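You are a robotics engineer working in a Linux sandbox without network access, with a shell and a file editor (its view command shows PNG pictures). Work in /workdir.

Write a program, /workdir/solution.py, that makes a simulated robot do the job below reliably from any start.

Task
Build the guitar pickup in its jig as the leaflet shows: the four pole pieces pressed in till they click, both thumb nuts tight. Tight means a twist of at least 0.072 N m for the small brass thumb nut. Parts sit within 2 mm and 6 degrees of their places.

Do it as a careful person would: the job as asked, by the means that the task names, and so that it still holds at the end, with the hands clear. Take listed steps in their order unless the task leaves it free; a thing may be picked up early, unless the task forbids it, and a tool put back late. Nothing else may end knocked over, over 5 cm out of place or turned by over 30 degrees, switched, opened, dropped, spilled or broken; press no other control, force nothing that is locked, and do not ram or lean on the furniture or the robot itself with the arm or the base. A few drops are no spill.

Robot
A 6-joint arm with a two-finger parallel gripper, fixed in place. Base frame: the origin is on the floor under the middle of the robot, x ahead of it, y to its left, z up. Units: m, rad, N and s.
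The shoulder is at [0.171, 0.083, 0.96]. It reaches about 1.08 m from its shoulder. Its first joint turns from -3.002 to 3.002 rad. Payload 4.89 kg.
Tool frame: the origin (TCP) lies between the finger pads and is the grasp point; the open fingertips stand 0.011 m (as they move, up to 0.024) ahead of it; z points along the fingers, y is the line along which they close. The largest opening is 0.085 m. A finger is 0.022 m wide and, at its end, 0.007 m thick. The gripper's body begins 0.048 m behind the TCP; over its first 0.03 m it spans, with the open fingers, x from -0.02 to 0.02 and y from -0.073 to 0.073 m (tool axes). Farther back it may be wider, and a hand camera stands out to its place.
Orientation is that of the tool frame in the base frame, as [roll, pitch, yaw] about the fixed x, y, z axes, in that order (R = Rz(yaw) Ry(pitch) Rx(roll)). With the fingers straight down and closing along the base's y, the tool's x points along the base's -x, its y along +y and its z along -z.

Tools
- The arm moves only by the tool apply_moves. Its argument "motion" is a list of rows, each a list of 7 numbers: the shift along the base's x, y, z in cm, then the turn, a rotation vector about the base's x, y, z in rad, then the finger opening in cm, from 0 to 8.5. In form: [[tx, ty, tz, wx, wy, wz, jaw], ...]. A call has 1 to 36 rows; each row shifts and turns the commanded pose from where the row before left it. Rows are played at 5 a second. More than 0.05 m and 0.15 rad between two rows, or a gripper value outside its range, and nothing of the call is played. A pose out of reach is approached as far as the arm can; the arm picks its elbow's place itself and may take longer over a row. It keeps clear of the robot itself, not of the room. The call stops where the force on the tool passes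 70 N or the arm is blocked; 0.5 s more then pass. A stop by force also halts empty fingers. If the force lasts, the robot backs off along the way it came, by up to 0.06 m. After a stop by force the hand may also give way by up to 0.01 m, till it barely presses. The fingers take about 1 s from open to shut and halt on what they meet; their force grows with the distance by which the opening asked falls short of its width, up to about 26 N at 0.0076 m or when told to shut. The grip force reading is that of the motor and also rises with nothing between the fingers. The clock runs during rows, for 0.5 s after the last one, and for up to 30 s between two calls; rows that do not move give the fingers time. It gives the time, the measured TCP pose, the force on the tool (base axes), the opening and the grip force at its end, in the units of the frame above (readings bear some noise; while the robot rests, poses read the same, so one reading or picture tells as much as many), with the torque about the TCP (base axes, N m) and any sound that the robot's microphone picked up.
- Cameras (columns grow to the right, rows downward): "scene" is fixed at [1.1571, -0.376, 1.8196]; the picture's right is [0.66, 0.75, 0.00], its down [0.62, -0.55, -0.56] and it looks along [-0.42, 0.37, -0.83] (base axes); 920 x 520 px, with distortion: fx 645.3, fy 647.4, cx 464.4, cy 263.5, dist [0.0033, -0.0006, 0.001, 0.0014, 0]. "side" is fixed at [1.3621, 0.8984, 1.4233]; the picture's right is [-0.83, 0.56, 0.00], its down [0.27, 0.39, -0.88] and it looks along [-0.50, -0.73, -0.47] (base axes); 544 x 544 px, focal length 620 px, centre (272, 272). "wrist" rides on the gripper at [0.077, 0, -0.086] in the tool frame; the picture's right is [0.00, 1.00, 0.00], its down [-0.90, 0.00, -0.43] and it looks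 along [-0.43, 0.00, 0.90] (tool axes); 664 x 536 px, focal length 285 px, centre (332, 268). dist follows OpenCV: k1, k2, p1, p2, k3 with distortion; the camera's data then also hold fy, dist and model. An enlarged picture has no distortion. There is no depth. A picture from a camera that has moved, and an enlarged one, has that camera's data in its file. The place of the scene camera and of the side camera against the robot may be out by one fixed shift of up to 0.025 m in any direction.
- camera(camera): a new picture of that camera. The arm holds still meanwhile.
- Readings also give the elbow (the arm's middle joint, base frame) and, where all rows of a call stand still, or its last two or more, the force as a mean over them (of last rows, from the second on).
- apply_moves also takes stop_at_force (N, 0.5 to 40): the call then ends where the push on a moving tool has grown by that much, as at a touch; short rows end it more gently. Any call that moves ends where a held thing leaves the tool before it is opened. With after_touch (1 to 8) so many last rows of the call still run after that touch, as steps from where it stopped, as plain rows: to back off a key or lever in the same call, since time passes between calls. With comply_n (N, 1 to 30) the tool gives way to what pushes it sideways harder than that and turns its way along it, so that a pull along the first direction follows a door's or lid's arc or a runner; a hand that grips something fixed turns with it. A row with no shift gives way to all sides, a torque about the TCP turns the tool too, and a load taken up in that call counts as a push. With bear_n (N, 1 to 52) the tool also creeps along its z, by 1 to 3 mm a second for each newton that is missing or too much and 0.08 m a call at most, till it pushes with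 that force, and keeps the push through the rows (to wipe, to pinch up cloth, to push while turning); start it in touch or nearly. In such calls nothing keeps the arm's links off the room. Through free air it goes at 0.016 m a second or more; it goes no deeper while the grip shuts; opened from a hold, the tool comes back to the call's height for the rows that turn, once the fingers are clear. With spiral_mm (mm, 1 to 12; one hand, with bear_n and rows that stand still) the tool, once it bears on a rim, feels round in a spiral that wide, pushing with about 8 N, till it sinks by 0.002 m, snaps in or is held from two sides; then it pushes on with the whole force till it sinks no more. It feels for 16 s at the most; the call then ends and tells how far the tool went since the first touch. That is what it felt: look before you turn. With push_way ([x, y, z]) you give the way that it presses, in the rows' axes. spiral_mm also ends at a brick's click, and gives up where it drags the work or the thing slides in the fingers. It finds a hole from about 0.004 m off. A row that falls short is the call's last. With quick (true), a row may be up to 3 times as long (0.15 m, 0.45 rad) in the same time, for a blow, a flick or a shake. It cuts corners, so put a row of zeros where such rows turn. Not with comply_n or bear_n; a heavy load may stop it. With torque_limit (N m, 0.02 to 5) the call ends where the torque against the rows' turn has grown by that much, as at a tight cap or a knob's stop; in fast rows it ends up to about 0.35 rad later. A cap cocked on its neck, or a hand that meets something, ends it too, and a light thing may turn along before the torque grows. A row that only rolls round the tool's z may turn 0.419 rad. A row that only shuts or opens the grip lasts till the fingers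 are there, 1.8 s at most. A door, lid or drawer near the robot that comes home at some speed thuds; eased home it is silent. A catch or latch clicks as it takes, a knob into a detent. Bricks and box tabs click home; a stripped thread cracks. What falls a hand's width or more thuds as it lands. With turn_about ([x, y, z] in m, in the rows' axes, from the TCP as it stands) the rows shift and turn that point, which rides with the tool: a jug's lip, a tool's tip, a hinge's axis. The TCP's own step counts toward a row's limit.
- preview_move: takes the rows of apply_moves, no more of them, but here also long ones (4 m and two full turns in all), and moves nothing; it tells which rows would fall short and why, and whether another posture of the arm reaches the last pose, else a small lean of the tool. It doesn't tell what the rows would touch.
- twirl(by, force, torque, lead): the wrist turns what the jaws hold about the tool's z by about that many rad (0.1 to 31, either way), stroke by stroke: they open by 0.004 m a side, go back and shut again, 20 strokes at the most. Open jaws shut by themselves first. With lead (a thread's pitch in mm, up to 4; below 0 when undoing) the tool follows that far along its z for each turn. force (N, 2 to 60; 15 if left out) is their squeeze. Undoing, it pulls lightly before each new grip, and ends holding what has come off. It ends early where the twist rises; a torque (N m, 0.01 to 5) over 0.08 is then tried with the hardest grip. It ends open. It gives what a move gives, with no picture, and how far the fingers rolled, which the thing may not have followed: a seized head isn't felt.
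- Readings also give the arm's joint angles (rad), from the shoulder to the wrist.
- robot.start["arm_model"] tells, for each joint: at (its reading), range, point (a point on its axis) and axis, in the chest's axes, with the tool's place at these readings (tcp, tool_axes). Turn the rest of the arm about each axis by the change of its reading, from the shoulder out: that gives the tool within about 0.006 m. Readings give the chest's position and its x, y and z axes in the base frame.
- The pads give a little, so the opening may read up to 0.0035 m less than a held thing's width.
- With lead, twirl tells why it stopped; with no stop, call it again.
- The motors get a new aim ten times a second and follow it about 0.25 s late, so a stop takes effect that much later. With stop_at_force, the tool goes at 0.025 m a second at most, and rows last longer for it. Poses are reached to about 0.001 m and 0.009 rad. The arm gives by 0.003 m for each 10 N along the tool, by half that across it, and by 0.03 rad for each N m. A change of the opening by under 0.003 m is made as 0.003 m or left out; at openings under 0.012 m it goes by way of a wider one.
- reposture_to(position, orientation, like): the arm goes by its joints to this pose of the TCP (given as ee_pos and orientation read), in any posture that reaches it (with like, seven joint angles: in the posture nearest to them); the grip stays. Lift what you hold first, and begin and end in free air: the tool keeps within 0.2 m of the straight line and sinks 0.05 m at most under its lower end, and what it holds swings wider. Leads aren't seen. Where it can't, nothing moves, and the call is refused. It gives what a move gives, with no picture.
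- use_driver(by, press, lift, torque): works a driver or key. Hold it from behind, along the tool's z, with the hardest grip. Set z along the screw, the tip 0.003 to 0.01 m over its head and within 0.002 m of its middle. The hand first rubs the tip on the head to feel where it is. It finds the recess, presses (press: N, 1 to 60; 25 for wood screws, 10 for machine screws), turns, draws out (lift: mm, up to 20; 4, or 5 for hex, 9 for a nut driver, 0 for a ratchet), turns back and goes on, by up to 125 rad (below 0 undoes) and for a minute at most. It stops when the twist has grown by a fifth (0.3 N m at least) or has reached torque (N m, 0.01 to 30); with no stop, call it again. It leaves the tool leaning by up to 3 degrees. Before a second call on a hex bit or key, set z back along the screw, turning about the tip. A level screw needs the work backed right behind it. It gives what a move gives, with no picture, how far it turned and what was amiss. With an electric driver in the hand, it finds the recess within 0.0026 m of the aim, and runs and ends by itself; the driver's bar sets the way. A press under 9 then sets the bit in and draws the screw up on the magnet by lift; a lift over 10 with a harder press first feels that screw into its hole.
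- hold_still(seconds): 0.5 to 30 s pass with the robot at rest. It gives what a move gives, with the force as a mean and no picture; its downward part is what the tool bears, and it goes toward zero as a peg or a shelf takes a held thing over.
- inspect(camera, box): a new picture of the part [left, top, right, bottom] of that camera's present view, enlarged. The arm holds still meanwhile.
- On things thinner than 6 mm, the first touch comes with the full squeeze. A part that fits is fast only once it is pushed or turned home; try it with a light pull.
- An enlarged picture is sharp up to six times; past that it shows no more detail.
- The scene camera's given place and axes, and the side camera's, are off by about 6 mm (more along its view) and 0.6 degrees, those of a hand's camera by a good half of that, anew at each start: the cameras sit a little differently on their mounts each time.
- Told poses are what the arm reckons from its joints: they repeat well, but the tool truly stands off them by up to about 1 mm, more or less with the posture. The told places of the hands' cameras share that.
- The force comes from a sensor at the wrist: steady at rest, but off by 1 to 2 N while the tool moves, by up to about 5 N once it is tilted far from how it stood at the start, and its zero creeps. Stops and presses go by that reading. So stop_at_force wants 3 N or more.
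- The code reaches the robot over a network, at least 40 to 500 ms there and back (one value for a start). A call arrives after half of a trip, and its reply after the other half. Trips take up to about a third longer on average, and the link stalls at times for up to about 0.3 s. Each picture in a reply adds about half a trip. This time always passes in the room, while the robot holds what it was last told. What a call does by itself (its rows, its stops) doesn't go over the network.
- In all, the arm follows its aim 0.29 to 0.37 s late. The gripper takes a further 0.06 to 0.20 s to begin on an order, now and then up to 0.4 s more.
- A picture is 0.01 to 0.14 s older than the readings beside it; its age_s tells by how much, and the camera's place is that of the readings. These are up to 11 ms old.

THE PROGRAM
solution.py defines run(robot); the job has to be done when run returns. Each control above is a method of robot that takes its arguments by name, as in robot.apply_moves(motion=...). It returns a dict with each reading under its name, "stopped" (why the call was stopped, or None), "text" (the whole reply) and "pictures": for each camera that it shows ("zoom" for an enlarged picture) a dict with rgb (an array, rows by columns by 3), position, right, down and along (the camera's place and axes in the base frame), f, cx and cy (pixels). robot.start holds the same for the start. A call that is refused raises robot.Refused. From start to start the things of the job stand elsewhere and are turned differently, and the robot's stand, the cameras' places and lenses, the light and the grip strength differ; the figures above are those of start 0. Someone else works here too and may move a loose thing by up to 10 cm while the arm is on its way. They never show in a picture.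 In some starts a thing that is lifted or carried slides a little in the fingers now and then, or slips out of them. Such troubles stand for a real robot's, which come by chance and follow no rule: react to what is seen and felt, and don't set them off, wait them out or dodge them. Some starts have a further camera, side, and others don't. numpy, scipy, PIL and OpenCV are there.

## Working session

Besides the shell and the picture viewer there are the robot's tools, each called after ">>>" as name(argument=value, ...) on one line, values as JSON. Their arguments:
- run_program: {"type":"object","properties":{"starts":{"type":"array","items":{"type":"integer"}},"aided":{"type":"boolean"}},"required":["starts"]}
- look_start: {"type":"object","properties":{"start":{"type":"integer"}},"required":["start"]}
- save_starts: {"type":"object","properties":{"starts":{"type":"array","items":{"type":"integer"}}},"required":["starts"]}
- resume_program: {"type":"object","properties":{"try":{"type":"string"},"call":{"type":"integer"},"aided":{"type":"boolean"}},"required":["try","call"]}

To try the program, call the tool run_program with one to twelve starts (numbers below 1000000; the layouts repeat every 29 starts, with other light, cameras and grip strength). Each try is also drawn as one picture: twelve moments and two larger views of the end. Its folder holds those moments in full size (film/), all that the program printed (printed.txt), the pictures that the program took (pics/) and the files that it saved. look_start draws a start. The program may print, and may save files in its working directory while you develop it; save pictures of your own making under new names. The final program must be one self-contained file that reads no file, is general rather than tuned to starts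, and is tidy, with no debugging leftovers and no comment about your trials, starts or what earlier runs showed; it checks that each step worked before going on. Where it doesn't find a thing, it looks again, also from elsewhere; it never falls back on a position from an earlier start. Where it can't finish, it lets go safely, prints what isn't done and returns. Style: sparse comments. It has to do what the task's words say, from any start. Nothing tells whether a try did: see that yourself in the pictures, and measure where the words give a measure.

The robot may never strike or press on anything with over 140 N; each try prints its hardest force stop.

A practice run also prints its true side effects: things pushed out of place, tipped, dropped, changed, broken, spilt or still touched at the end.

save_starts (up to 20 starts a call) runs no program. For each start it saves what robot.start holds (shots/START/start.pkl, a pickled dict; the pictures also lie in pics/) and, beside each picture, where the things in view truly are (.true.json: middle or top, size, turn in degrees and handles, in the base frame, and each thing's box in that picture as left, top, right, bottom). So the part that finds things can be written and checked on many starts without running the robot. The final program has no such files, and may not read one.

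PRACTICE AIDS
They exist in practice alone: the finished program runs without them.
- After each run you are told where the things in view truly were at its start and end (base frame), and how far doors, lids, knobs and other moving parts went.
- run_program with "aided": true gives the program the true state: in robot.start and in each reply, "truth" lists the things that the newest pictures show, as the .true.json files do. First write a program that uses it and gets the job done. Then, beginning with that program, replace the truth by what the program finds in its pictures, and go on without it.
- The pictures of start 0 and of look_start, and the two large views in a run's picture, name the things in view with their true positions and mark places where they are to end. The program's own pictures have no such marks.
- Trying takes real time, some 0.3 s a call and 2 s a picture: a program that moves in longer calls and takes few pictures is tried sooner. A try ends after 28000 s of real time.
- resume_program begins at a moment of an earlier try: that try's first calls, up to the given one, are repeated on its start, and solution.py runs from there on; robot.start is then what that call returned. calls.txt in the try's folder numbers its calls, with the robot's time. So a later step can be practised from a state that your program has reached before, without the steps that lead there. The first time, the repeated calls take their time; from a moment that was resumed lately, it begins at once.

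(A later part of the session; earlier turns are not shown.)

>>> run_program(starts=[407,420,421,423,424,428,430,412,425,408,409,410])

```text
start 407: the program ran to its end; ended at 1059 s after 441 calls; force stops 0; side effects: none; picture: runs/034_start407/film.png
truly, at the start (base frame, m): studded base plate middle [0.731, 0.053, 0.885], turned 77.0 degrees; copper coil middle [0.801, -0.074, 0.865], turned -54.0 degrees; red fibre plate middle [0.906, -0.008, 0.866], turned -27.0 degrees; cream pickup cover middle [0.835, 0.08, 0.871], turned -93.0 degrees; wooden mounting ring middle [0.753, -0.236, 0.87], turned -88.0 degrees; steel pole piece middle [0.75, -0.031, 0.877], turned -90.0 degrees; steel pole piece middle [0.75, -0.067, 0.877], turned -90.0 degrees; steel pole piece middle [0.75, -0.103, 0.877], turned -90.0 degrees; steel pole piece middle [0.75, -0.139, 0.877], turned -90.0 degrees; small brass thumb nut middle [0.912, -0.198, 0.867], turned -169.0 degrees; small brass thumb nut middle [0.703, -0.347, 0.867], turned 110.0 degrees
truly, at the end (base frame, m): studded base plate middle [0.86, -0.085, 0.883], turned 91.0 degrees; copper coil middle [0.86, -0.084, 0.878], turned 92.0 degrees; red fibre plate middle [0.86, -0.084, 0.885], turned -89.0 degrees; cream pickup cover middle [0.86, -0.084, 0.884], turned -89.0 degrees; wooden mounting ring middle [0.86, -0.084, 0.887], turned -89.0 degrees; steel pole piece middle [0.86, -0.077, 0.882], turned -14.0 degrees; steel pole piece middle [0.86, -0.062, 0.882], turned -14.0 degrees; small brass thumb nut middle [0.861, -0.135, 0.897], turned -121.0 degrees; small brass thumb nut middle [0.859, -0.035, 0.897], turned 161.0 degrees; cross-head screwdriver middle [1.05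, -0.177, 0.872], turned 10.0 degrees; outer bass tuning key middle [0.964, -0.384, 0.896], turned to 0.0 degrees (shut 0.0, open 360.0); inner bass tuning key middle [0.977, -0.432, 0.896], turned to 0.0 degrees (shut 0.0, open 360.0); outer treble tuning key middle [1.043, -0.361, 0.896], turned to -0.0 degrees (shut 0.0, open 360.0); tin face plate middle [1.03, 0.09, 0.86], turned -88.0 degrees
truly, parts that move: outer bass tuning key turns from 0 (shut) to 360 (open) degrees: 0 at the start, 0 to 0 on the way, 0 at the end; outer bass string post turns from 0 (shut) to 360 (open) degrees: 0 at the start, 0 to 0 on the way, 0 at the end; outer treble string post turns from 0 (shut) to 360 (open) degrees: -0 at the start, -0 to -0 on the way, -0 at the end; inner bass tuning key turns from 0 (shut) to 360 (open) degrees: 0 at the start, 0 to 0 on the way, 0 at the end; inner bass string post turns from 0 (shut) to 360 (open) degrees: 0 at the start, 0 to 0 on the way, 0 at the end; outer treble tuning key turns from 0 (shut) to 360 (open) degrees: -0 at the start, -0 to -0 on the way, -0 at the end; inner treble tuning key turns from 0 (shut) to 360 (open) degrees: -0 at the start, -0 to -0 on the way, -0 at the end
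The pickup is built.

start 420: the simulator could not run this start; take another

start 421: the simulator could not run this start; take another

start 423: the program ran to its end; ended at 1422 s after 527 calls; force stops 0; side effects: none; picture: runs/034_start423/film.png
truly, at the start (base frame, m): studded base plate middle [0.795, 0.245, 0.875], turned -15.0 degrees; copper coil middle [0.751, 0.019, 0.865], turned 82.0 degrees; red fibre plate middle [0.841, 0.052, 0.868], turned 108.0 degrees; cream pickup cover middle [0.666, 0.061, 0.871], turned 94.0 degrees; wooden mounting ring middle [0.663, -0.116, 0.87], turned -93.0 degrees; steel pole piece middle [0.7, 0.119, 0.877], turned -90.0 degrees; steel pole piece middle [0.7, 0.083, 0.877], turned -90.0 degrees; steel pole piece middle [0.7, 0.047, 0.877], turned -90.0 degrees; steel pole piece middle [0.7, 0.011, 0.877], turned -90.0 degrees; small brass thumb nut middle [0.833, -0.107, 0.867], turned 129.0 degrees; small brass thumb nut middle [0.785, -0.19, 0.867], turned 172.0 degrees
truly, at the end (base frame, m): studded base plate middle [0.81, 0.064, 0.883], turned -90.0 degrees; copper coil middle [0.811, 0.064, 0.878], turned 90.0 degrees; red fibre plate middle [0.811, 0.065, 0.885], turned -90.0 degrees; cream pickup cover middle [0.811, 0.064, 0.884], turned 90.0 degrees; wooden mounting ring middle [0.811, 0.064, 0.887], turned -89.0 degrees; steel pole piece middle [0.81, 0.072, 0.882], turned -14.0 degrees; steel pole piece middle [0.81, 0.057, 0.882], turned -15.0 degrees; steel pole piece middle [0.81, 0.087, 0.882], turned -15.0 degrees; small brass thumb nut middle [0.811, 0.014, 0.897], turned 173.0 degrees; small brass thumb nut middle [0.81, 0.114, 0.897],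 turned -146.0 degrees; cross-head screwdriver middle [1.0, -0.027, 0.872], turned 10.0 degrees; outer bass tuning key middle [0.914, -0.234, 0.896], turned to 0.0 degrees (shut 0.0, open 360.0); outer bass string post middle [0.941, -0.226, 0.923], turned to 0.0 degrees (shut 0.0, open 360.0); outer treble string post middle [0.966, -0.219, 0.923], turned to -0.0 degrees (shut 0.0, open 360.0); inner bass tuning key middle [0.927, -0.282, 0.896], turned to 0.0 degrees (shut 0.0, open 360.0); inner bass string post middle [0.955, -0.274, 0.923], turned to 0.0 degrees (shut 0.0, open 360.0)
truly, parts that move: outer bass string post turns from 0 (shut) to 360 (open) degrees: 0 at the start, 0 to 0 on the way, 0 at the end; outer bass tuning key turns from 0 (shut) to 360 (open) degrees: 0 at the start, 0 to 0 on the way, 0 at the end; inner bass string post turns from 0 (shut) to 360 (open) degrees: 0 at the start, 0 to 0 on the way, 0 at the end; inner bass tuning key turns from 0 (shut) to 360 (open) degrees: 0 at the start, 0 to 0 on the way, 0 at the end; outer treble string post turns from 0 (shut) to 360 (open) degrees: -0 at the start, -0 to -0 on the way, -0 at the end
Trying again: the base plate is not in its place
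Trying again: the part slipped out of the fingers
The pickup is built.

start 424: the program ran to its end; ended at 1121 s after 497 calls; force stops 0; side effects: none; picture: runs/034_start424/film.png
truly, at the start (base frame, m): studded base plate middle [0.64, 0.107, 0.875], turned 82.0 degrees; copper coil middle [0.753, 0.152, 0.865], turned -120.0 degrees; red fibre plate middle [0.802, -0.003, 0.873], turned -118.0 degrees; cream pickup cover middle [0.843, 0.128, 0.871], turned -74.0 degrees; wooden mounting ring middle [0.699, -0.187, 0.871], turned -88.0 degrees; steel pole piece middle [0.7, 0.019, 0.877], turned -90.0 degrees; steel pole piece middle [0.7, -0.017, 0.877], turned -90.0 degrees; steel pole piece middle [0.7, -0.053, 0.877], turned -90.0 degrees; steel pole piece middle [0.7, -0.089, 0.877], turned -90.0 degrees; small brass thumb nut middle [0.775, 0.086, 0.867], turned -130.0 degrees; small brass thumb nut middle [0.814, -0.315, 0.867], turned -110.0 degrees; pickup leaflet middle [0.756, 0.421, 0.993], turned -88.0 degrees
truly, at the end (base frame, m): studded base plate middle [0.81, -0.036, 0.883], turned 90.0 degrees; copper coil middle [0.81, -0.036, 0.878], turned -91.0 degrees; red fibre plate middle [0.811, -0.036, 0.885], turned -90.0 degrees; cream pickup cover middle [0.81, -0.035, 0.884], turned -90.0 degrees; wooden mounting ring middle [0.81, -0.036, 0.887], turned -90.0 degrees; steel pole piece middle [0.81, -0.028, 0.882], turned -15.0 degrees; steel pole piece middle [0.81, -0.013, 0.882], turned -15.0 degrees; small brass thumb nut middle [0.811, -0.086, 0.897], turned -81.0 degrees; small brass thumb nut middle [0.81, 0.014, 0.897], turned -68.0 degrees; cross-head screwdriver middle [1.0, -0.127,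 0.872], turned 10.0 degrees; outer bass tuning key middle [0.913, -0.334, 0.896], turned to -0.0 degrees (shut 0.0, open 360.0); outer bass string post middle [0.941, -0.326, 0.923], turned to -0.0 degrees (shut 0.0, open 360.0); outer treble string post middle [0.966, -0.319, 0.923], turned to 0.0 degrees (shut 0.0, open 360.0); inner bass tuning key middle [0.927, -0.382, 0.896], turned to -0.0 degrees (shut 0.0, open 360.0); tin face plate middle [0.98, 0.14, 0.86], turned -88.0 degrees
truly, parts that move: outer bass string post turns from 0 (shut) to 360 (open) degrees: -0 at the start, -0 to -0 on the way, -0 at the end; outer bass tuning key turns from 0 (shut) to 360 (open) degrees: -0 at the start, -0 to -0 on the way, -0 at the end; outer treble string post turns from 0 (shut) to 360 (open) degrees: 0 at the start, 0 to 0 on the way, 0 at the end; inner bass tuning key turns from 0 (shut) to 360 (open) degrees: -0 at the start, -0 to -0 on the way, -0 at the end; inner bass string post turns from 0 (shut) to 360 (open) degrees: -0 at the start, -0 to -0 on the way, -0 at the end
The pickup is built.

start 428: the program ran to its end; ended at 1171 s after 492 calls; force stops 0; side effects: none; picture: runs/034_start428/film.png
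truly, at the start (base frame, m): studded base plate middle [0.82, 0.05, 0.875], turned 6.0 degrees; copper coil middle [0.7, 0.043, 0.865], turned 161.0 degrees; red fibre plate middle [0.791, -0.068, 0.868], turned 89.0 degrees; cream pickup cover middle [0.791, 0.112, 0.871], turned 174.0 degrees; wooden mounting ring middle [0.623, -0.234, 0.871], turned -91.0 degrees; steel pole piece middle [0.65, -0.031, 0.877], turned -90.0 degrees; steel pole piece middle [0.65, -0.067, 0.877], turned -90.0 degrees; steel pole piece middle [0.65, -0.103, 0.877], turned -90.0 degrees; steel pole piece middle [0.65, -0.139, 0.877], turned -90.0 degrees; small brass thumb nut middle [0.749, -0.354, 0.867], turned -93.0 degrees; small brass thumb nut middle [0.694, -0.02, 0.867], turned 43.0 degrees
truly, at the end (base frame, m): studded base plate middle [0.76, -0.085, 0.883], turned 91.0 degrees; copper coil middle [0.761, -0.086, 0.878], turned -89.0 degrees; red fibre plate middle [0.761, -0.086, 0.885], turned 91.0 degrees; cream pickup cover middle [0.76, -0.086, 0.884], turned -89.0 degrees; wooden mounting ring middle [0.76, -0.086, 0.887], turned -89.0 degrees; steel pole piece middle [0.76, -0.078, 0.882], turned -14.0 degrees; steel pole piece middle [0.76, -0.063, 0.882], turned -14.0 degrees; small brass thumb nut middle [0.76, -0.035, 0.897], turned -50.0 degrees; small brass thumb nut middle [0.76, -0.135, 0.897], turned 95.0 degrees; cross-head screwdriver middle [0.95, -0.177, 0.872], turned 10.0 degrees; outer bass tuning key middle [0.863, -0.384, 0.896], turned to 0.0 degrees (shut 0.0, open 360.0); outer bass string post middle [0.891, -0.376, 0.923], turned to 0.0 degrees (shut 0.0, open 360.0); outer treble string post middle [0.916, -0.369, 0.923], turned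 to -0.0 degrees (shut 0.0, open 360.0); inner bass tuning key middle [0.877, -0.432, 0.896], turned to 0.0 degrees (shut 0.0, open 360.0); outer treble tuning key middle [0.943, -0.361, 0.896], turned to -0.0 degrees (shut 0.0, open 360.0); inner bass string post middle [0.905, -0.424, 0.923], turned to 0.0 degrees (shut 0.0, open 360.0)
truly, parts that move: outer bass string post turns from 0 (shut) to 360 (open) degrees: 0 at the start, 0 to 0 on the way, 0 at the end; outer bass tuning key turns from 0 (shut) to 360 (open) degrees: 0 at the start, 0 to 0 on the way, 0 at the end; outer treble string post turns from 0 (shut) to 360 (open) degrees: -0 at the start, -0 to -0 on the way, -0 at the end; inner bass string post turns from 0 (shut) to 360 (open) degrees: 0 at the start, 0 to 0 on the way, 0 at the end; inner bass tuning key turns from 0 (shut) to 360 (open) degrees: 0 at the start, 0 to 0 on the way, 0 at the end; outer treble tuning key turns from 0 (shut) to 360 (open) degrees: -0 at the start, -0 to -0 on the way, -0 at the end
Trying again: there is no room to grip the fibre plate
Trying again: there is no room to grip the fibre plate
The pickup is built.

start 430: the program ran to its end; ended at 1124 s after 479 calls; force stops 0; side effects: none; picture: runs/034_start430/film.png
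truly, at the start (base frame, m): studded base plate middle [0.68, 0.13, 0.875], turned -176.0 degrees; copper coil middle [0.766, 0.21, 0.865], turned 119.0 degrees; red fibre plate middle [0.721, -0.002, 0.868], turned 21.0 degrees; cream pickup cover middle [0.812, 0.104, 0.871], turned 123.0 degrees; wooden mounting ring middle [0.641, -0.199, 0.868], turned -95.0 degrees; steel pole piece middle [0.65, 0.069, 0.877], turned -90.0 degrees; steel pole piece middle [0.65, 0.033, 0.877], turned -90.0 degrees; steel pole piece middle [0.65, -0.003, 0.877], turned -90.0 degrees; steel pole piece middle [0.65, -0.039, 0.877], turned -90.0 degrees; small brass thumb nut middle [0.607, -0.028, 0.867], turned -87.0 degrees; small brass thumb nut middle [0.82, -0.126, 0.867], turned -105.0 degrees
truly, at the end (base frame, m): studded base plate middle [0.76, 0.015, 0.883], turned -89.0 degrees; red fibre plate middle [0.76, 0.016, 0.885], turned 90.0 degrees; cream pickup cover middle [0.76, 0.016, 0.884], turned -89.0 degrees; wooden mounting ring middle [0.761, 0.016, 0.887], turned -89.0 degrees; steel pole piece middle [0.76, 0.023, 0.882], turned -14.0 degrees; steel pole piece middle [0.76, 0.038, 0.882], turned -14.0 degrees; small brass thumb nut middle [0.759, 0.065, 0.897], turned -43.0 degrees; small brass thumb nut middle [0.761, -0.035, 0.897], turned -56.0 degrees; cross-head screwdriver middle [0.95, -0.077, 0.872], turned 10.0 degrees; outer bass tuning key middle [0.863, -0.284, 0.896], turned to 0.0 degrees (shut 0.0, open 360.0); inner bass tuning key middle [0.877, -0.332, 0.896], turned to 0.0 degrees (shut 0.0, open 360.0); outer treble tuning key middle [0.943, -0.261, 0.896], turned to -0.0 degrees (shut 0.0, open 360.0); tin face plate middle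 [0.93, 0.19, 0.86], turned -88.0 degrees
truly, parts that move: outer bass tuning key turns from 0 (shut) to 360 (open) degrees: 0 at the start, 0 to 0 on the way, 0 at the end; inner bass tuning key turns from 0 (shut) to 360 (open) degrees: 0 at the start, 0 to 0 on the way, 0 at the end; outer treble tuning key turns from 0 (shut) to 360 (open) degrees: -0 at the start, -0 to -0 on the way, -0 at the end; outer bass string post turns from 0 (shut) to 360 (open) degrees: 0 at the start, 0 to 0 on the way, 0 at the end; outer treble string post turns from 0 (shut) to 360 (open) degrees: -0 at the start, -0 to -0 on the way, -0 at the end; inner bass string post turns from 0 (shut) to 360 (open) degrees: 0 at the start, 0 to 0 on the way, 0 at the end
Trying again: the mounting ring sits badly in the fingers
The pickup is built.

start 412: the program ran to its end; ended at 1084 s after 459 calls; force stops 0; side effects: none; picture: runs/034_start412/film.png
truly, at the start (base frame, m): studded base plate middle [0.76, 0.118, 0.883], turned 180.0 degrees; copper coil middle [0.797, 0.014, 0.865], turned -56.0 degrees; red fibre plate middle [0.874, 0.0, 0.874], turned 44.0 degrees; cream pickup cover middle [0.862, 0.137, 0.871], turned -92.0 degrees; wooden mounting ring middle [0.715, -0.214, 0.871], turned -93.0 degrees; steel pole piece middle [0.75, 0.019, 0.877], turned -90.0 degrees; steel pole piece middle [0.75, -0.017, 0.877], turned -90.0 degrees; steel pole piece middle [0.75, -0.053, 0.877], turned -90.0 degrees; steel pole piece middle [0.75, -0.089, 0.877], turned -90.0 degrees; small brass thumb nut middle [0.794, -0.107, 0.867], turned 81.0 degrees; small brass thumb nut middle [0.91, 0.085, 0.867], turned -147.0 degrees
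truly, at the end (base frame, m): studded base plate middle [0.86, -0.035, 0.883], turned 91.0 degrees; copper coil middle [0.86, -0.034, 0.878], turned 92.0 degrees; red fibre plate middle [0.86, -0.035, 0.885], turned 91.0 degrees; cream pickup cover middle [0.86, -0.035, 0.884], turned -89.0 degrees; wooden mounting ring middle [0.86, -0.034, 0.887], turned -89.0 degrees; steel pole piece middle [0.86, -0.027, 0.882], turned -14.0 degrees; steel pole piece middle [0.86, -0.012, 0.882], turned -14.0 degrees; small brass thumb nut middle [0.861, -0.085, 0.897], turned 130.0 degrees; small brass thumb nut middle [0.859, 0.015, 0.897], turned -100.0 degrees; cross-head screwdriver middle [1.05, -0.127, 0.872], turned 10.0 degrees; outer bass tuning key middle [0.963, -0.334, 0.896], turned to 0.0 degrees (shut 0.0, open 360.0); outer bass string post middle [0.991, -0.326, 0.923], turned to 0.0 degrees (shut 0.0, open 360.0); outer treble string post middle [1.016, -0.319, 0.923], turned to -0.0 degrees (shut 0.0, open 360.0); inner bass tuning key middle [0.977, -0.382, 0.896], turned to 0.0 degrees (shut 0.0, open 360.0); outer treble tuning key middle [1.043, -0.311, 0.896], turned to -0.0 degrees (shut 0.0, open 360.0); tin face plate middle [1.03, 0.14, 0.86], turned -88.0 degrees
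truly, parts that move: outer bass string post turns from 0 (shut) to 360 (open) degrees: 0 at the start, 0 to 0 on the way, 0 at the end; outer bass tuning key turns from 0 (shut) to 360 (open) degrees: 0 at the start, 0 to 0 on the way, 0 at the end; outer treble string post turns from 0 (shut) to 360 (open) degrees: -0 at the start, -0 to -0 on the way, -0 at the end; inner bass tuning key turns from 0 (shut) to 360 (open) degrees: 0 at the start, 0 to 0 on the way, 0 at the end; inner bass string post turns from 0 (shut) to 360 (open) degrees: 0 at the start, 0 to 0 on the way, 0 at the end; outer treble tuning key turns from 0 (shut) to 360 (open) degrees: -0 at the start, -0 to -0 on the way, -0 at the end
The pickup is built.

start 425: the program ran to its end; ended at 1499 s after 670 calls; force stops 0; side effects: none; picture: runs/034_start425/film.png
truly, at the start (base frame, m): studded base plate middle [0.822, 0.162, 0.886], turned 106.0 degrees; copper coil middle [0.834, 0.134, 0.865], turned -96.0 degrees; red fibre plate middle [0.947, 0.016, 0.867], turned 121.0 degrees; cream pickup cover middle [0.939, 0.129, 0.871], turned -48.0 degrees; wooden mounting ring middle [0.799, -0.195, 0.868], turned -87.0 degrees; steel pole piece middle [0.8, 0.069, 0.877], turned -90.0 degrees; steel pole piece middle [0.8, 0.033, 0.877], turned -90.0 degrees; steel pole piece middle [0.8, -0.003, 0.877], turned -90.0 degrees; steel pole piece middle [0.8, -0.039, 0.877], turned -90.0 degrees; small brass thumb nut middle [0.913, -0.279, 0.867], turned -32.0 degrees; small brass thumb nut middle [0.843, 0.073, 0.867], turned -55.0 degrees
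truly, at the end (base frame, m): studded base plate middle [0.91, 0.015, 0.883], turned 90.0 degrees; copper coil middle [0.91, 0.015, 0.878], turned -89.0 degrees; red fibre plate middle [0.91, 0.015, 0.885], turned -90.0 degrees; cream pickup cover middle [0.91, 0.015, 0.884], turned -90.0 degrees; wooden mounting ring middle [0.91, 0.014, 0.887], turned -90.0 degrees; steel pole piece middle [0.91, 0.038, 0.882], turned -28.0 degrees; steel pole piece middle [0.91, -0.007, 0.882], turned -19.0 degrees; steel pole piece middle [0.91, 0.023, 0.882], turned 165.0 degrees; small brass thumb nut middle [0.91, 0.065, 0.897], turned 33.0 degrees; small brass thumb nut middle [0.909, -0.035, 0.897], turned -2.0 degrees; cross-head screwdriver middle [1.1, -0.077, 0.872], turned 10.0 degrees; outer bass tuning key middle [1.014, -0.284, 0.896], turned to 0.0 degrees (shut 0.0, open 360.0); outer bass string post middle [1.041, -0.276, 0.923], turned to 0.0 degrees (shut 0.0, open 360.0); outer treble string post middle [1.066, -0.269, 0.923], turned to -0.0 degrees (shut 0.0, open 360.0); inner bass tuning key middle [1.027, -0.332, 0.896], turned to 0.0 degrees (shut 0.0, open 360.0); outer treble tuning key middle [1.093, -0.261, 0.896], turned to -0.0 degrees (shut 0.0, open 360.0)
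truly, parts that move: outer bass tuning key turns from 0 (shut) to 360 (open) degrees: 0 at the start, 0 to 0 on the way, 0 at the end; outer bass string post turns from 0 (shut) to 360 (open) degrees: 0 at the start, 0 to 0 on the way, 0 at the end; outer treble string post turns from 0 (shut) to 360 (open) degrees: -0 at the start, -0 to -0 on the way, -0 at the end; inner bass tuning key turns from 0 (shut) to 360 (open) degrees: 0 at the start, 0 to 0 on the way, 0 at the end; inner bass string post turns from 0 (shut) to 360 (open) degrees: 0 at the start, 0 to 0 on the way, 0 at the end; outer treble tuning key turns from 0 (shut) to 360 (open) degrees: -0 at the start, -0 to -0 on the way, -0 at the end
Trying again: the part slipped out of the fingers
Trying again: the part slipped out of the fingers
Trying again: the coil is no longer where it was
The pickup is built.

start 408: the program ran to its end; ended at 1094 s after 487 calls; force stops 0; side effects: none; picture: runs/034_start408/film.png
truly, at the start (base frame, m): studded base plate middle [0.597, 0.216, 0.875], turned -91.0 degrees; copper coil middle [0.694, 0.231, 0.865], turned -92.0 degrees; red fibre plate middle [0.771, 0.002, 0.874], turned 92.0 degrees; cream pickup cover middle [0.781, 0.221, 0.871], turned -46.0 degrees; wooden mounting ring middle [0.648, -0.117, 0.871], turned -88.0 degrees; steel pole piece middle [0.65, 0.119, 0.877], turned -90.0 degrees; steel pole piece middle [0.65, 0.083, 0.877], turned -90.0 degrees; steel pole piece middle [0.65, 0.047, 0.877], turned -90.0 degrees; steel pole piece middle [0.65, 0.011, 0.877], turned -90.0 degrees; small brass thumb nut middle [0.698, 0.048, 0.867], turned 166.0 degrees; small brass thumb nut middle [0.789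, -0.134, 0.867], turned 74.0 degrees; pickup leaflet middle [0.709, 0.519, 0.993], turned -94.0 degrees
truly, at the end (base frame, m): studded base plate middle [0.76, 0.065, 0.883], turned 90.0 degrees; copper coil middle [0.761, 0.064, 0.878], turned -90.0 degrees; red fibre plate middle [0.761, 0.064, 0.885], turned 90.0 degrees; cream pickup cover middle [0.761, 0.065, 0.884], turned -90.0 degrees; wooden mounting ring middle [0.761, 0.064, 0.887], turned -90.0 degrees; steel pole piece middle [0.76, 0.072, 0.882], turned -15.0 degrees; steel pole piece middle [0.76, 0.057, 0.882], turned -15.0 degrees; steel pole piece middle [0.761, 0.042, 0.882], turned -15.0 degrees; steel pole piece middle [0.76, 0.087, 0.882], turned -15.0 degrees; small brass thumb nut middle [0.761, 0.015, 0.897], turned -132.0 degrees; small brass thumb nut middle [0.76, 0.115, 0.897], turned 125.0 degrees; cross-head screwdriver middle [0.95, -0.027, 0.872], turned 10.0 degrees; outer bass tuning key middle [0.863, -0.234, 0.896], turned to 0.0 degrees (shut 0.0, open 360.0); outer bass string post middle [0.891, -0.226, 0.923], turned to 0.0 degrees (shut 0.0, open 360.0); outer treble string post middle [0.916, -0.219, 0.923], turned to -0.0 degrees (shut 0.0, open 360.0); inner bass tuning key middle [0.877, -0.282, 0.896], turned to 0.0 degrees (shut 0.0, open 360.0)
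truly, parts that move: outer bass string post turns from 0 (shut) to 360 (open) degrees: 0 at the start, 0 to 0 on the way, 0 at the end; outer bass tuning key turns from 0 (shut) to 360 (open) degrees: 0 at the start, 0 to 0 on the way, 0 at the end; inner bass string post turns from 0 (shut) to 360 (open) degrees: 0 at the start, 0 to 0 on the way, 0 at the end; outer treble string post turns from 0 (shut) to 360 (open) degrees: -0 at the start, -0 to -0 on the way, -0 at the end; inner bass tuning key turns from 0 (shut) to 360 (open) degrees: 0 at the start, 0 to 0 on the way, 0 at the end; inner treble string post turns from 0 (shut) to 360 (open) degrees: -0 at the start, -0 to -0 on the way, -0 at the end; outer treble tuning key turns from 0 (shut) to 360 (open) degrees: -0 at the start, -0 to -0 on the way, -0 at the end
The pickup is built.

start 409: the program ran to its end; ended at 1001 s after 448 calls; force stops 0; side effects: none; picture: runs/034_start409/film.png
truly, at the start (base frame, m): studded base plate middle [0.744, 0.194, 0.884], turned 98.0 degrees; copper coil middle [0.823, 0.215, 0.865], turned 93.0 degrees; red fibre plate middle [0.827, 0.108, 0.871], turned 125.0 degrees; cream pickup cover middle [0.899, 0.222, 0.871], turned 106.0 degrees; wooden mounting ring middle [0.72, -0.114, 0.871], turned -94.0 degrees; steel pole piece middle [0.75, 0.119, 0.877], turned -90.0 degrees; steel pole piece middle [0.75, 0.083, 0.877], turned -90.0 degrees; steel pole piece middle [0.75, 0.047, 0.877], turned -90.0 degrees; steel pole piece middle [0.75, 0.011, 0.877], turned -90.0 degrees; small brass thumb nut middle [0.78, -0.181, 0.867], turned -99.0 degrees; small brass thumb nut middle [0.796, 0.009, 0.867], turned -158.0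 degrees
truly, at the end (base frame, m): studded base plate middle [0.861, 0.064, 0.883], turned 90.0 degrees; copper coil middle [0.861, 0.064, 0.878], turned 90.0 degrees; red fibre plate middle [0.861, 0.064, 0.885], turned -90.0 degrees; cream pickup cover middle [0.86, 0.064, 0.884], turned 90.0 degrees; wooden mounting ring middle [0.861, 0.064, 0.887], turned -91.0 degrees; steel pole piece middle [0.861, 0.072, 0.882], turned -15.0 degrees; steel pole piece middle [0.861, 0.057, 0.882], turned -15.0 degrees; steel pole piece middle [0.861, 0.042, 0.882], turned -15.0 degrees; steel pole piece middle [0.861, 0.087, 0.882], turned -15.0 degrees; small brass thumb nut middle [0.861, 0.114, 0.897], turned -48.0 degrees; small brass thumb nut middle [0.861, 0.014, 0.897], turned -117.0 degrees; cross-head screwdriver middle [1.05, -0.027, 0.872], turned 10.0 degrees; outer bass tuning key middle [0.963, -0.234, 0.896], turned to 0.0 degrees (shut 0.0, open 360.0); inner bass tuning key middle [0.977, -0.282, 0.896], turned to 0.0 degrees (shut 0.0, open 360.0); outer treble tuning key middle [1.043, -0.211, 0.896], turned to -0.0 degrees (shut 0.0, open 360.0); tin face plate middle [1.03, 0.24, 0.86], turned -88.0 degrees
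truly, parts that move: outer bass tuning key turns from 0 (shut) to 360 (open) degrees: 0 at the start, 0 to 0 on the way, 0 at the end; inner bass tuning key turns from 0 (shut) to 360 (open) degrees: 0 at the start, 0 to 0 on the way, 0 at the end; outer bass string post turns from 0 (shut) to 360 (open) degrees: 0 at the start, 0 to 0 on the way, 0 at the end; inner bass string post turns from 0 (shut) to 360 (open) degrees: 0 at the start, 0 to 0 on the way, 0 at the end; outer treble string post turns from 0 (shut) to 360 (open) degrees: -0 at the start, -0 to -0 on the way, -0 at the end; outer treble tuning key turns from 0 (shut) to 360 (open) degrees: -0 at the start, -0 to -0 on the way, -0 at the end; inner treble tuning key turns from 0 (shut) to 360 (open) degrees: -0 at the start, -0 to -0 on the way, -0 at the end
The pickup is built.

start 410: the program did not end by itself; ended at 996 s after 473 calls; force stops 0; side effects: none; picture: runs/034_start410/film.png
truly, at the start (base frame, m): studded base plate middle [0.723, 0.189, 0.88], turned -176.0 degrees; copper coil middle [0.763, 0.257, 0.865], turned 94.0 degrees; red fibre plate middle [0.793, 0.035, 0.873], turned -141.0 degrees; cream pickup cover middle [0.843, 0.228, 0.871], turned -79.0 degrees; wooden mounting ring middle [0.705, -0.158, 0.869], turned -80.0 degrees; steel pole piece middle [0.7, 0.119, 0.877], turned -90.0 degrees; steel pole piece middle [0.7, 0.083, 0.877], turned -90.0 degrees; steel pole piece middle [0.7, 0.047, 0.877], turned -90.0 degrees; steel pole piece middle [0.7, 0.011, 0.877], turned -90.0 degrees; small brass thumb nut middle [0.825, -0.187, 0.867], turned 94.0 degrees; small brass thumb nut middle [0.648, 0.01, 0.867], turned 28.0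 degrees
truly, at the end (base frame, m): studded base plate middle [0.81, 0.065, 0.883], turned 90.0 degrees; copper coil middle [0.81, 0.065, 0.878], turned 91.0 degrees; red fibre plate middle [0.81, 0.064, 0.885], turned -89.0 degrees; cream pickup cover middle [0.81, 0.065, 0.884], turned -90.0 degrees; wooden mounting ring middle [0.81, 0.064, 0.887], turned -90.0 degrees; steel pole piece middle [0.81, 0.072, 0.882], turned -15.0 degrees; steel pole piece middle [0.81, 0.057, 0.882], turned -15.0 degrees; steel pole piece middle [0.81, 0.042, 0.882], turned -15.0 degrees; steel pole piece middle [0.81, 0.087, 0.882], turned -15.0 degrees; small brass thumb nut middle [0.924, -0.191, 0.867], turned 93.0 degrees; small brass thumb nut middle [0.81, 0.015, 0.897], turned 64.0 degrees
truly, parts that move: outer bass tuning key turns from 0 (shut) to 360 (open) degrees: 0 at the start, 0 to 0 on the way, -0 at the end; inner bass tuning key turns from 0 (shut) to 360 (open) degrees: 0 at the start, 0 to 0 on the way, -0 at the end; outer treble tuning key turns from 0 (shut) to 360 (open) degrees: -0 at the start, -0 to -0 on the way, -0 at the end; inner treble tuning key turns from 0 (shut) to 360 (open) degrees: -0 at the start, -0 to -0 on the way, 0 at the end; outer bass string post turns from 0 (shut) to 360 (open) degrees: 0 at the start, 0 to 0 on the way, -0 at the end; inner bass string post turns from 0 (shut) to 360 (open) degrees: 0 at the start, 0 to 0 on the way, -0 at the end; outer treble string post turns from 0 (shut) to 360 (open) degrees: -0 at the start, -0 to -0 on the way, -0 at the end; inner treble string post turns from 0 (shut) to 360 (open) degrees: -0 at the start, -0 to -0 on the way, -0 at the end
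Trying again: the thumb nut is no longer where it was
Trying again: a finger met something beside the part
Trying again: there is no room to grip the thumb nut
```

```bash
cd /workdir && ls -la runs/034_start410 && cat runs/034_start410/printed.txt && tail -30 runs/034_start410/calls.txt | cut -c1-260 && ls -la --time-style=full-iso runs/034_start4*/printed.txt
```

```text
total 1712
drwxr-xr-x   4 agent agent    4096 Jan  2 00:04 .
drwxr-xr-x 115 agent agent    4096 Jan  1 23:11 ..
-rw-r--r--   1 agent agent   10582 Jan  1  1970 calls.txt
drwxr-xr-x   2 agent agent    4096 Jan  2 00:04 film
-rw-r--r--   1 agent agent 1608781 Jan  1  1970 film.png
drwxr-xr-x   2 agent agent   12288 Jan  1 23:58 pics
-rw-r--r--   1 agent agent     160 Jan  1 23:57 printed.txt
-rw-r--r--   1 agent agent  100009 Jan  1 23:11 solution.py
Trying again: the thumb nut is no longer where it was
Trying again: a finger met something beside the part
Trying again: there is no room to grip the thumb nut
444 945.1 s inspect
445 946.8 s apply_moves
446 947.3 s inspect
447 949.2 s apply_moves
448 949.7 s inspect
449 951.5 s apply_moves
450 952.0 s inspect
451 955.4 s apply_moves
452 955.9 s inspect
453 957.7 s apply_moves
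454 958.1 s inspect
455 962.9 s apply_moves
456 965.8 s apply_moves
457 967.5 s apply_moves
458 970.4 s apply_moves
459 970.9 s inspect
460 973.8 s apply_moves
461 974.2 s inspect
462 977.1 s apply_moves
463 977.5 s inspect
464 979.6 s apply_moves
465 980.0 s inspect
466 984.4 s apply_moves
467 984.9 s inspect
468 988.9 s apply_moves
469 989.3 s inspect
470 992.2 s apply_moves
471 992.6 s inspect
472 994.7 s apply_moves
473 995.4 s inspect
-rw-r--r-- 1 agent agent  21 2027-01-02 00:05:12.303237964 +0000 runs/034_start407/printed.txt
-rw-r--r-- 1 agent agent  21 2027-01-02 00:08:05.791245281 +0000 runs/034_start408/printed.txt
-rw-r--r-- 1 agent agent  21 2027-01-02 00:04:35.879236428 +0000 runs/034_start409/printed.txt
-rw-r--r-- 1 agent agent 160 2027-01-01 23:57:33.087218595 +0000 runs/034_start410/printed.txt
-rw-r--r-- 1 agent agent  21 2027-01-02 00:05:15.987238119 +0000 runs/034_start412/printed.txt
-rw-r--r-- 1 agent agent   0 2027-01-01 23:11:13.045410594 +0000 runs/034_start420/printed.txt
-rw-r--r-- 1 agent agent   0 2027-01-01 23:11:34.275102233 +0000 runs/034_start421/printed.txt
-rw-r--r-- 1 agent agent 120 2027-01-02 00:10:41.203251836 +0000 runs/034_start423/printed.txt
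-rw-r--r-- 1 agent agent  21 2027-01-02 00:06:42.835241783 +0000 runs/034_start424/printed.txt
-rw-r--r-- 1 agent agent 170 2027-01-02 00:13:51.539259865 +0000 runs/034_start425/printed.txt
-rw-r--r-- 1 agent agent 131 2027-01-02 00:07:47.919244528 +0000 runs/034_start428/printed.txt
-rw-r--r-- 1 agent agent  79 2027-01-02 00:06:34.031241411 +0000 runs/034_start430/printed.txt
```

View /workdir/runs/034_start410/film.png

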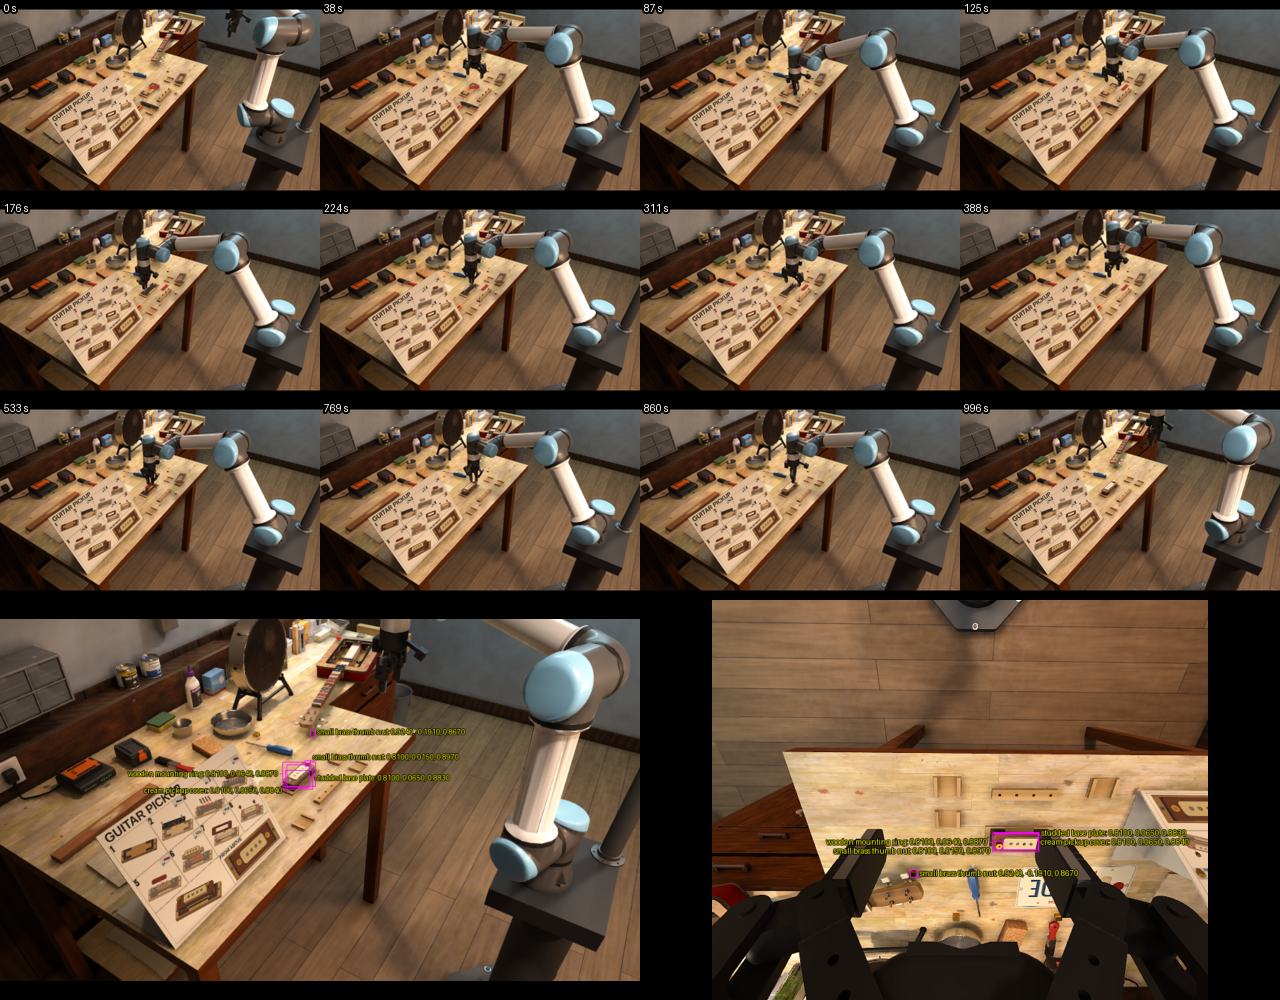

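```bash
cd /workdir && free -m; cat /sys/fs/cgroup/memory.max /sys/fs/cgroup/memory.peak /sys/fs/cgroup/memory.events 2>/dev/null; nproc; ulimit -a | head -20; ls -la --time-style=full-iso runs/034_start410/pics | tail -12; cat tmp/rj.py; cat lib.py | head -60
```

```text
               total        used        free      shared  buff/cache   available
Mem:            3984         318        3726          13         127        3666
Swap:              0           0           0
2
real-time non-blocking time  (microseconds, -R) unlimited
core file size              (blocks, -c) 0
data seg size               (kbytes, -d) unlimited
scheduling priority                 (-e) 0
file size                   (blocks, -f) unlimited
pending signals                     (-i) 15873
max locked memory           (kbytes, -l) 8192
max memory size             (kbytes, -m) unlimited
open files                          (-n) 20000
pipe size                (512 bytes, -p) 8
POSIX message queues         (bytes, -q) 819200
real-time priority                  (-r) 0
stack size                  (kbytes, -s) 8192
cpu time                   (seconds, -t) unlimited
max user processes                  (-u) 15873
virtual memory              (kbytes, -v) unlimited
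file locks                          (-x) unlimited
-rw-r--r-- 1 agent agent    193 1970-01-01 00:00:00.000000000 +0000 515_zoom.json
-rw-r--r-- 1 agent agent 471031 1970-01-01 00:00:00.000000000 +0000 515_zoom.png
-rw-r--r-- 1 agent agent    193 1970-01-01 00:00:00.000000000 +0000 517_zoom.json
-rw-r--r-- 1 agent agent 471561 1970-01-01 00:00:00.000000000 +0000 517_zoom.png
-rw-r--r-- 1 agent agent    195 1970-01-01 00:00:00.000000000 +0000 519_zoom.json
-rw-r--r-- 1 agent agent 484468 1970-01-01 00:00:00.000000000 +0000 519_zoom.png
-rw-r--r-- 1 agent agent    193 1970-01-01 00:00:00.000000000 +0000 521_zoom.json
-rw-r--r-- 1 agent agent 471465 1970-01-01 00:00:00.000000000 +0000 521_zoom.png
-rw-r--r-- 1 agent agent    195 1970-01-01 00:00:00.000000000 +0000 523_zoom.json
-rw-r--r-- 1 agent agent 468616 1970-01-01 00:00:00.000000000 +0000 523_zoom.png
-rw-r--r-- 1 agent agent    195 1970-01-01 00:00:00.000000000 +0000 525_zoom.json
-rw-r--r-- 1 agent agent 465546 1970-01-01 00:00:00.000000000 +0000 525_zoom.png
import sys,time; sys.path.insert(0,'/workdir/tmp')
from pole import *
class R:
    start=pickle.load(open('/workdir/shots/0/start.pkl','rb'))
def tiles_of(D):
    n=[k for k,v in enumerate(D['views']) if v['things'] and len(v['things'])>3][0]
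    return [unpack(D['views'][k],D['views'][n]['mount']) for k in range(n-7,n-3)],n
def job_at(D,n):
    j=Job(R); V,n0=tiles_of(D); s0=scene_of(D,n0); j.scene=s=scene_of(D,n); j.jig=s.all('jig')[0]
    for t,(k,T,l) in zip(s.things,D['views'][n]['things']): t.loose=l
    s0.note_bare(Plan(V,s0.bench,*j.work_area())); s.plan,s.bare=s0.plan,s0.bare
    j.arm.mount=D['views'][n]['mount']; return j
def fg(g): 
    return 'none' if g is None else 'c%.1f h%d y%.2f l%.2f sp%.1f'%(g.cost,[i for H in HOLDS.values() for i,h in enumerate(H) if h is g.hold][0],yaw_and_lean(g.tool)[0],norm(yaw_and_lean(g.tool)[1]),g.spare)
def fp(T): return '(%.1f %.1f %.1f y%.2f t%.2f)' % (*T[:3, 3], yaw_of(T), tilt_of(T))
def mapof(j,extra=(),path='tmp/a.png'):
    s=j.scene; im=np.where(s.bare[...,None],(200,220,235),(90,90,90)).astype(np.uint8)
    im[s.plan.cells(s.clutter)]=(0,0,255); im[s.plan.cells(s.points())]=(160,60,0)
    for P,c in extra: im[s.plan.cells(P)]=c
    cv2.imwrite('/workdir/'+path,cv2.resize(im.transpose(1,0,2),None,fx=2,fy=2,interpolation=0))
import glob,pickle
SRC=''.join(open(f).read() for f in sorted(glob.glob('/workdir/src/*.py')))
exec(compile(SRC,'/workdir/tmp/all.py','exec')); open('/workdir/tmp/all.py','w').write(SRC)
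np.set_printoptions(precision=2,suppress=True,linewidth=170)
def logview(l,mount):
    C=np.eye(4); C[:3,:3]=Rotation.from_matrix(np.array([l['right'],l['down'],l['along']]).T).as_matrix(); C[:3,3]=l['position']*1000
    t=C@inv(MOUNT); r=pose(np.array(l['st']['ee_pos'])*1000,Rotation.from_euler('xyz',l['st']['orientation']).as_rotvec())
    d=difference(r,t)/2
    return View(l,turned(shifted(t,d[:3]),d[3:]*.6),l['st']['finger_gap']*1000,mount)
def draw(view,items,past=False,mask=False):
    im=np.ascontiguousarray(view.rgb[...,::-1]).copy()
    if mask:
        cv2.drawContours(im,cv2.findContours(1-view.free,cv2.RETR_LIST,cv2.CHAIN_APPROX_NONE)[0],-1,(255,255,0),1)
    for k,(s,T) in enumerate(items):
        p,t,n=visible_edges(s,T,view,[o for j,o in enumerate(items) if j!=k])
        if len(p):
            for u in view.project(carry(T,p)): cv2.circle(im,tuple(np.round(u*16).astype(int)),12,(0,255,0) if k%2==0 else (255,128,0),-1,cv2.LINE_AA,4)
    return im
def sheet(ims,n,path='tmp/a.png',s=1):
    ims=list(ims)
    while len(ims)%n: ims.append(np.zeros_like(ims[0]))
    im=np.vstack([np.hstack(ims[i:i+n]) for i in range(0,len(ims),n)])
    cv2.imwrite('/workdir/'+path,cv2.resize(im,None,fx=s,fy=s,interpolation=cv2.INTER_AREA) if s!=1 else im)
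KINDS={'studded base plate':'base','copper coil':'coil','red fibre plate':'fibre','cream pickup cover':'cover','wooden mounting ring':'ring','steel pole piece':'pole','small brass thumb nut':'nut'}
def pack(v): return dict(rgb=cv2.imencode('.png',v.rgb)[1],f=v.f,cx=v.centre[0]+.5,cy=v.centre[1]+.5,tool=v.tool,gap=v.gap)
def unpack(d,mount=MOUNT): return View({**d,'rgb':cv2.imdecode(d['rgb'],1)},d['tool'],d['gap'],mount)
class Spy:
    """wraps the robot: keeps newest truth"""
    def __init__(s,r): s.r=r; s.start=r.start; s.Refused=r.Refused; s.truth={}; s.last=[]
    def __getattr__(s,n):
        def f(**k):
            o=getattr(s.r,n)(**k)
            if o.get('truth'):
                s.last=[t for t in o['truth'] if t['name'] in KINDS]
                for t in s.last: s.truth[(t['name'],tuple(t['centre']))]=t
            return o
        return f
```

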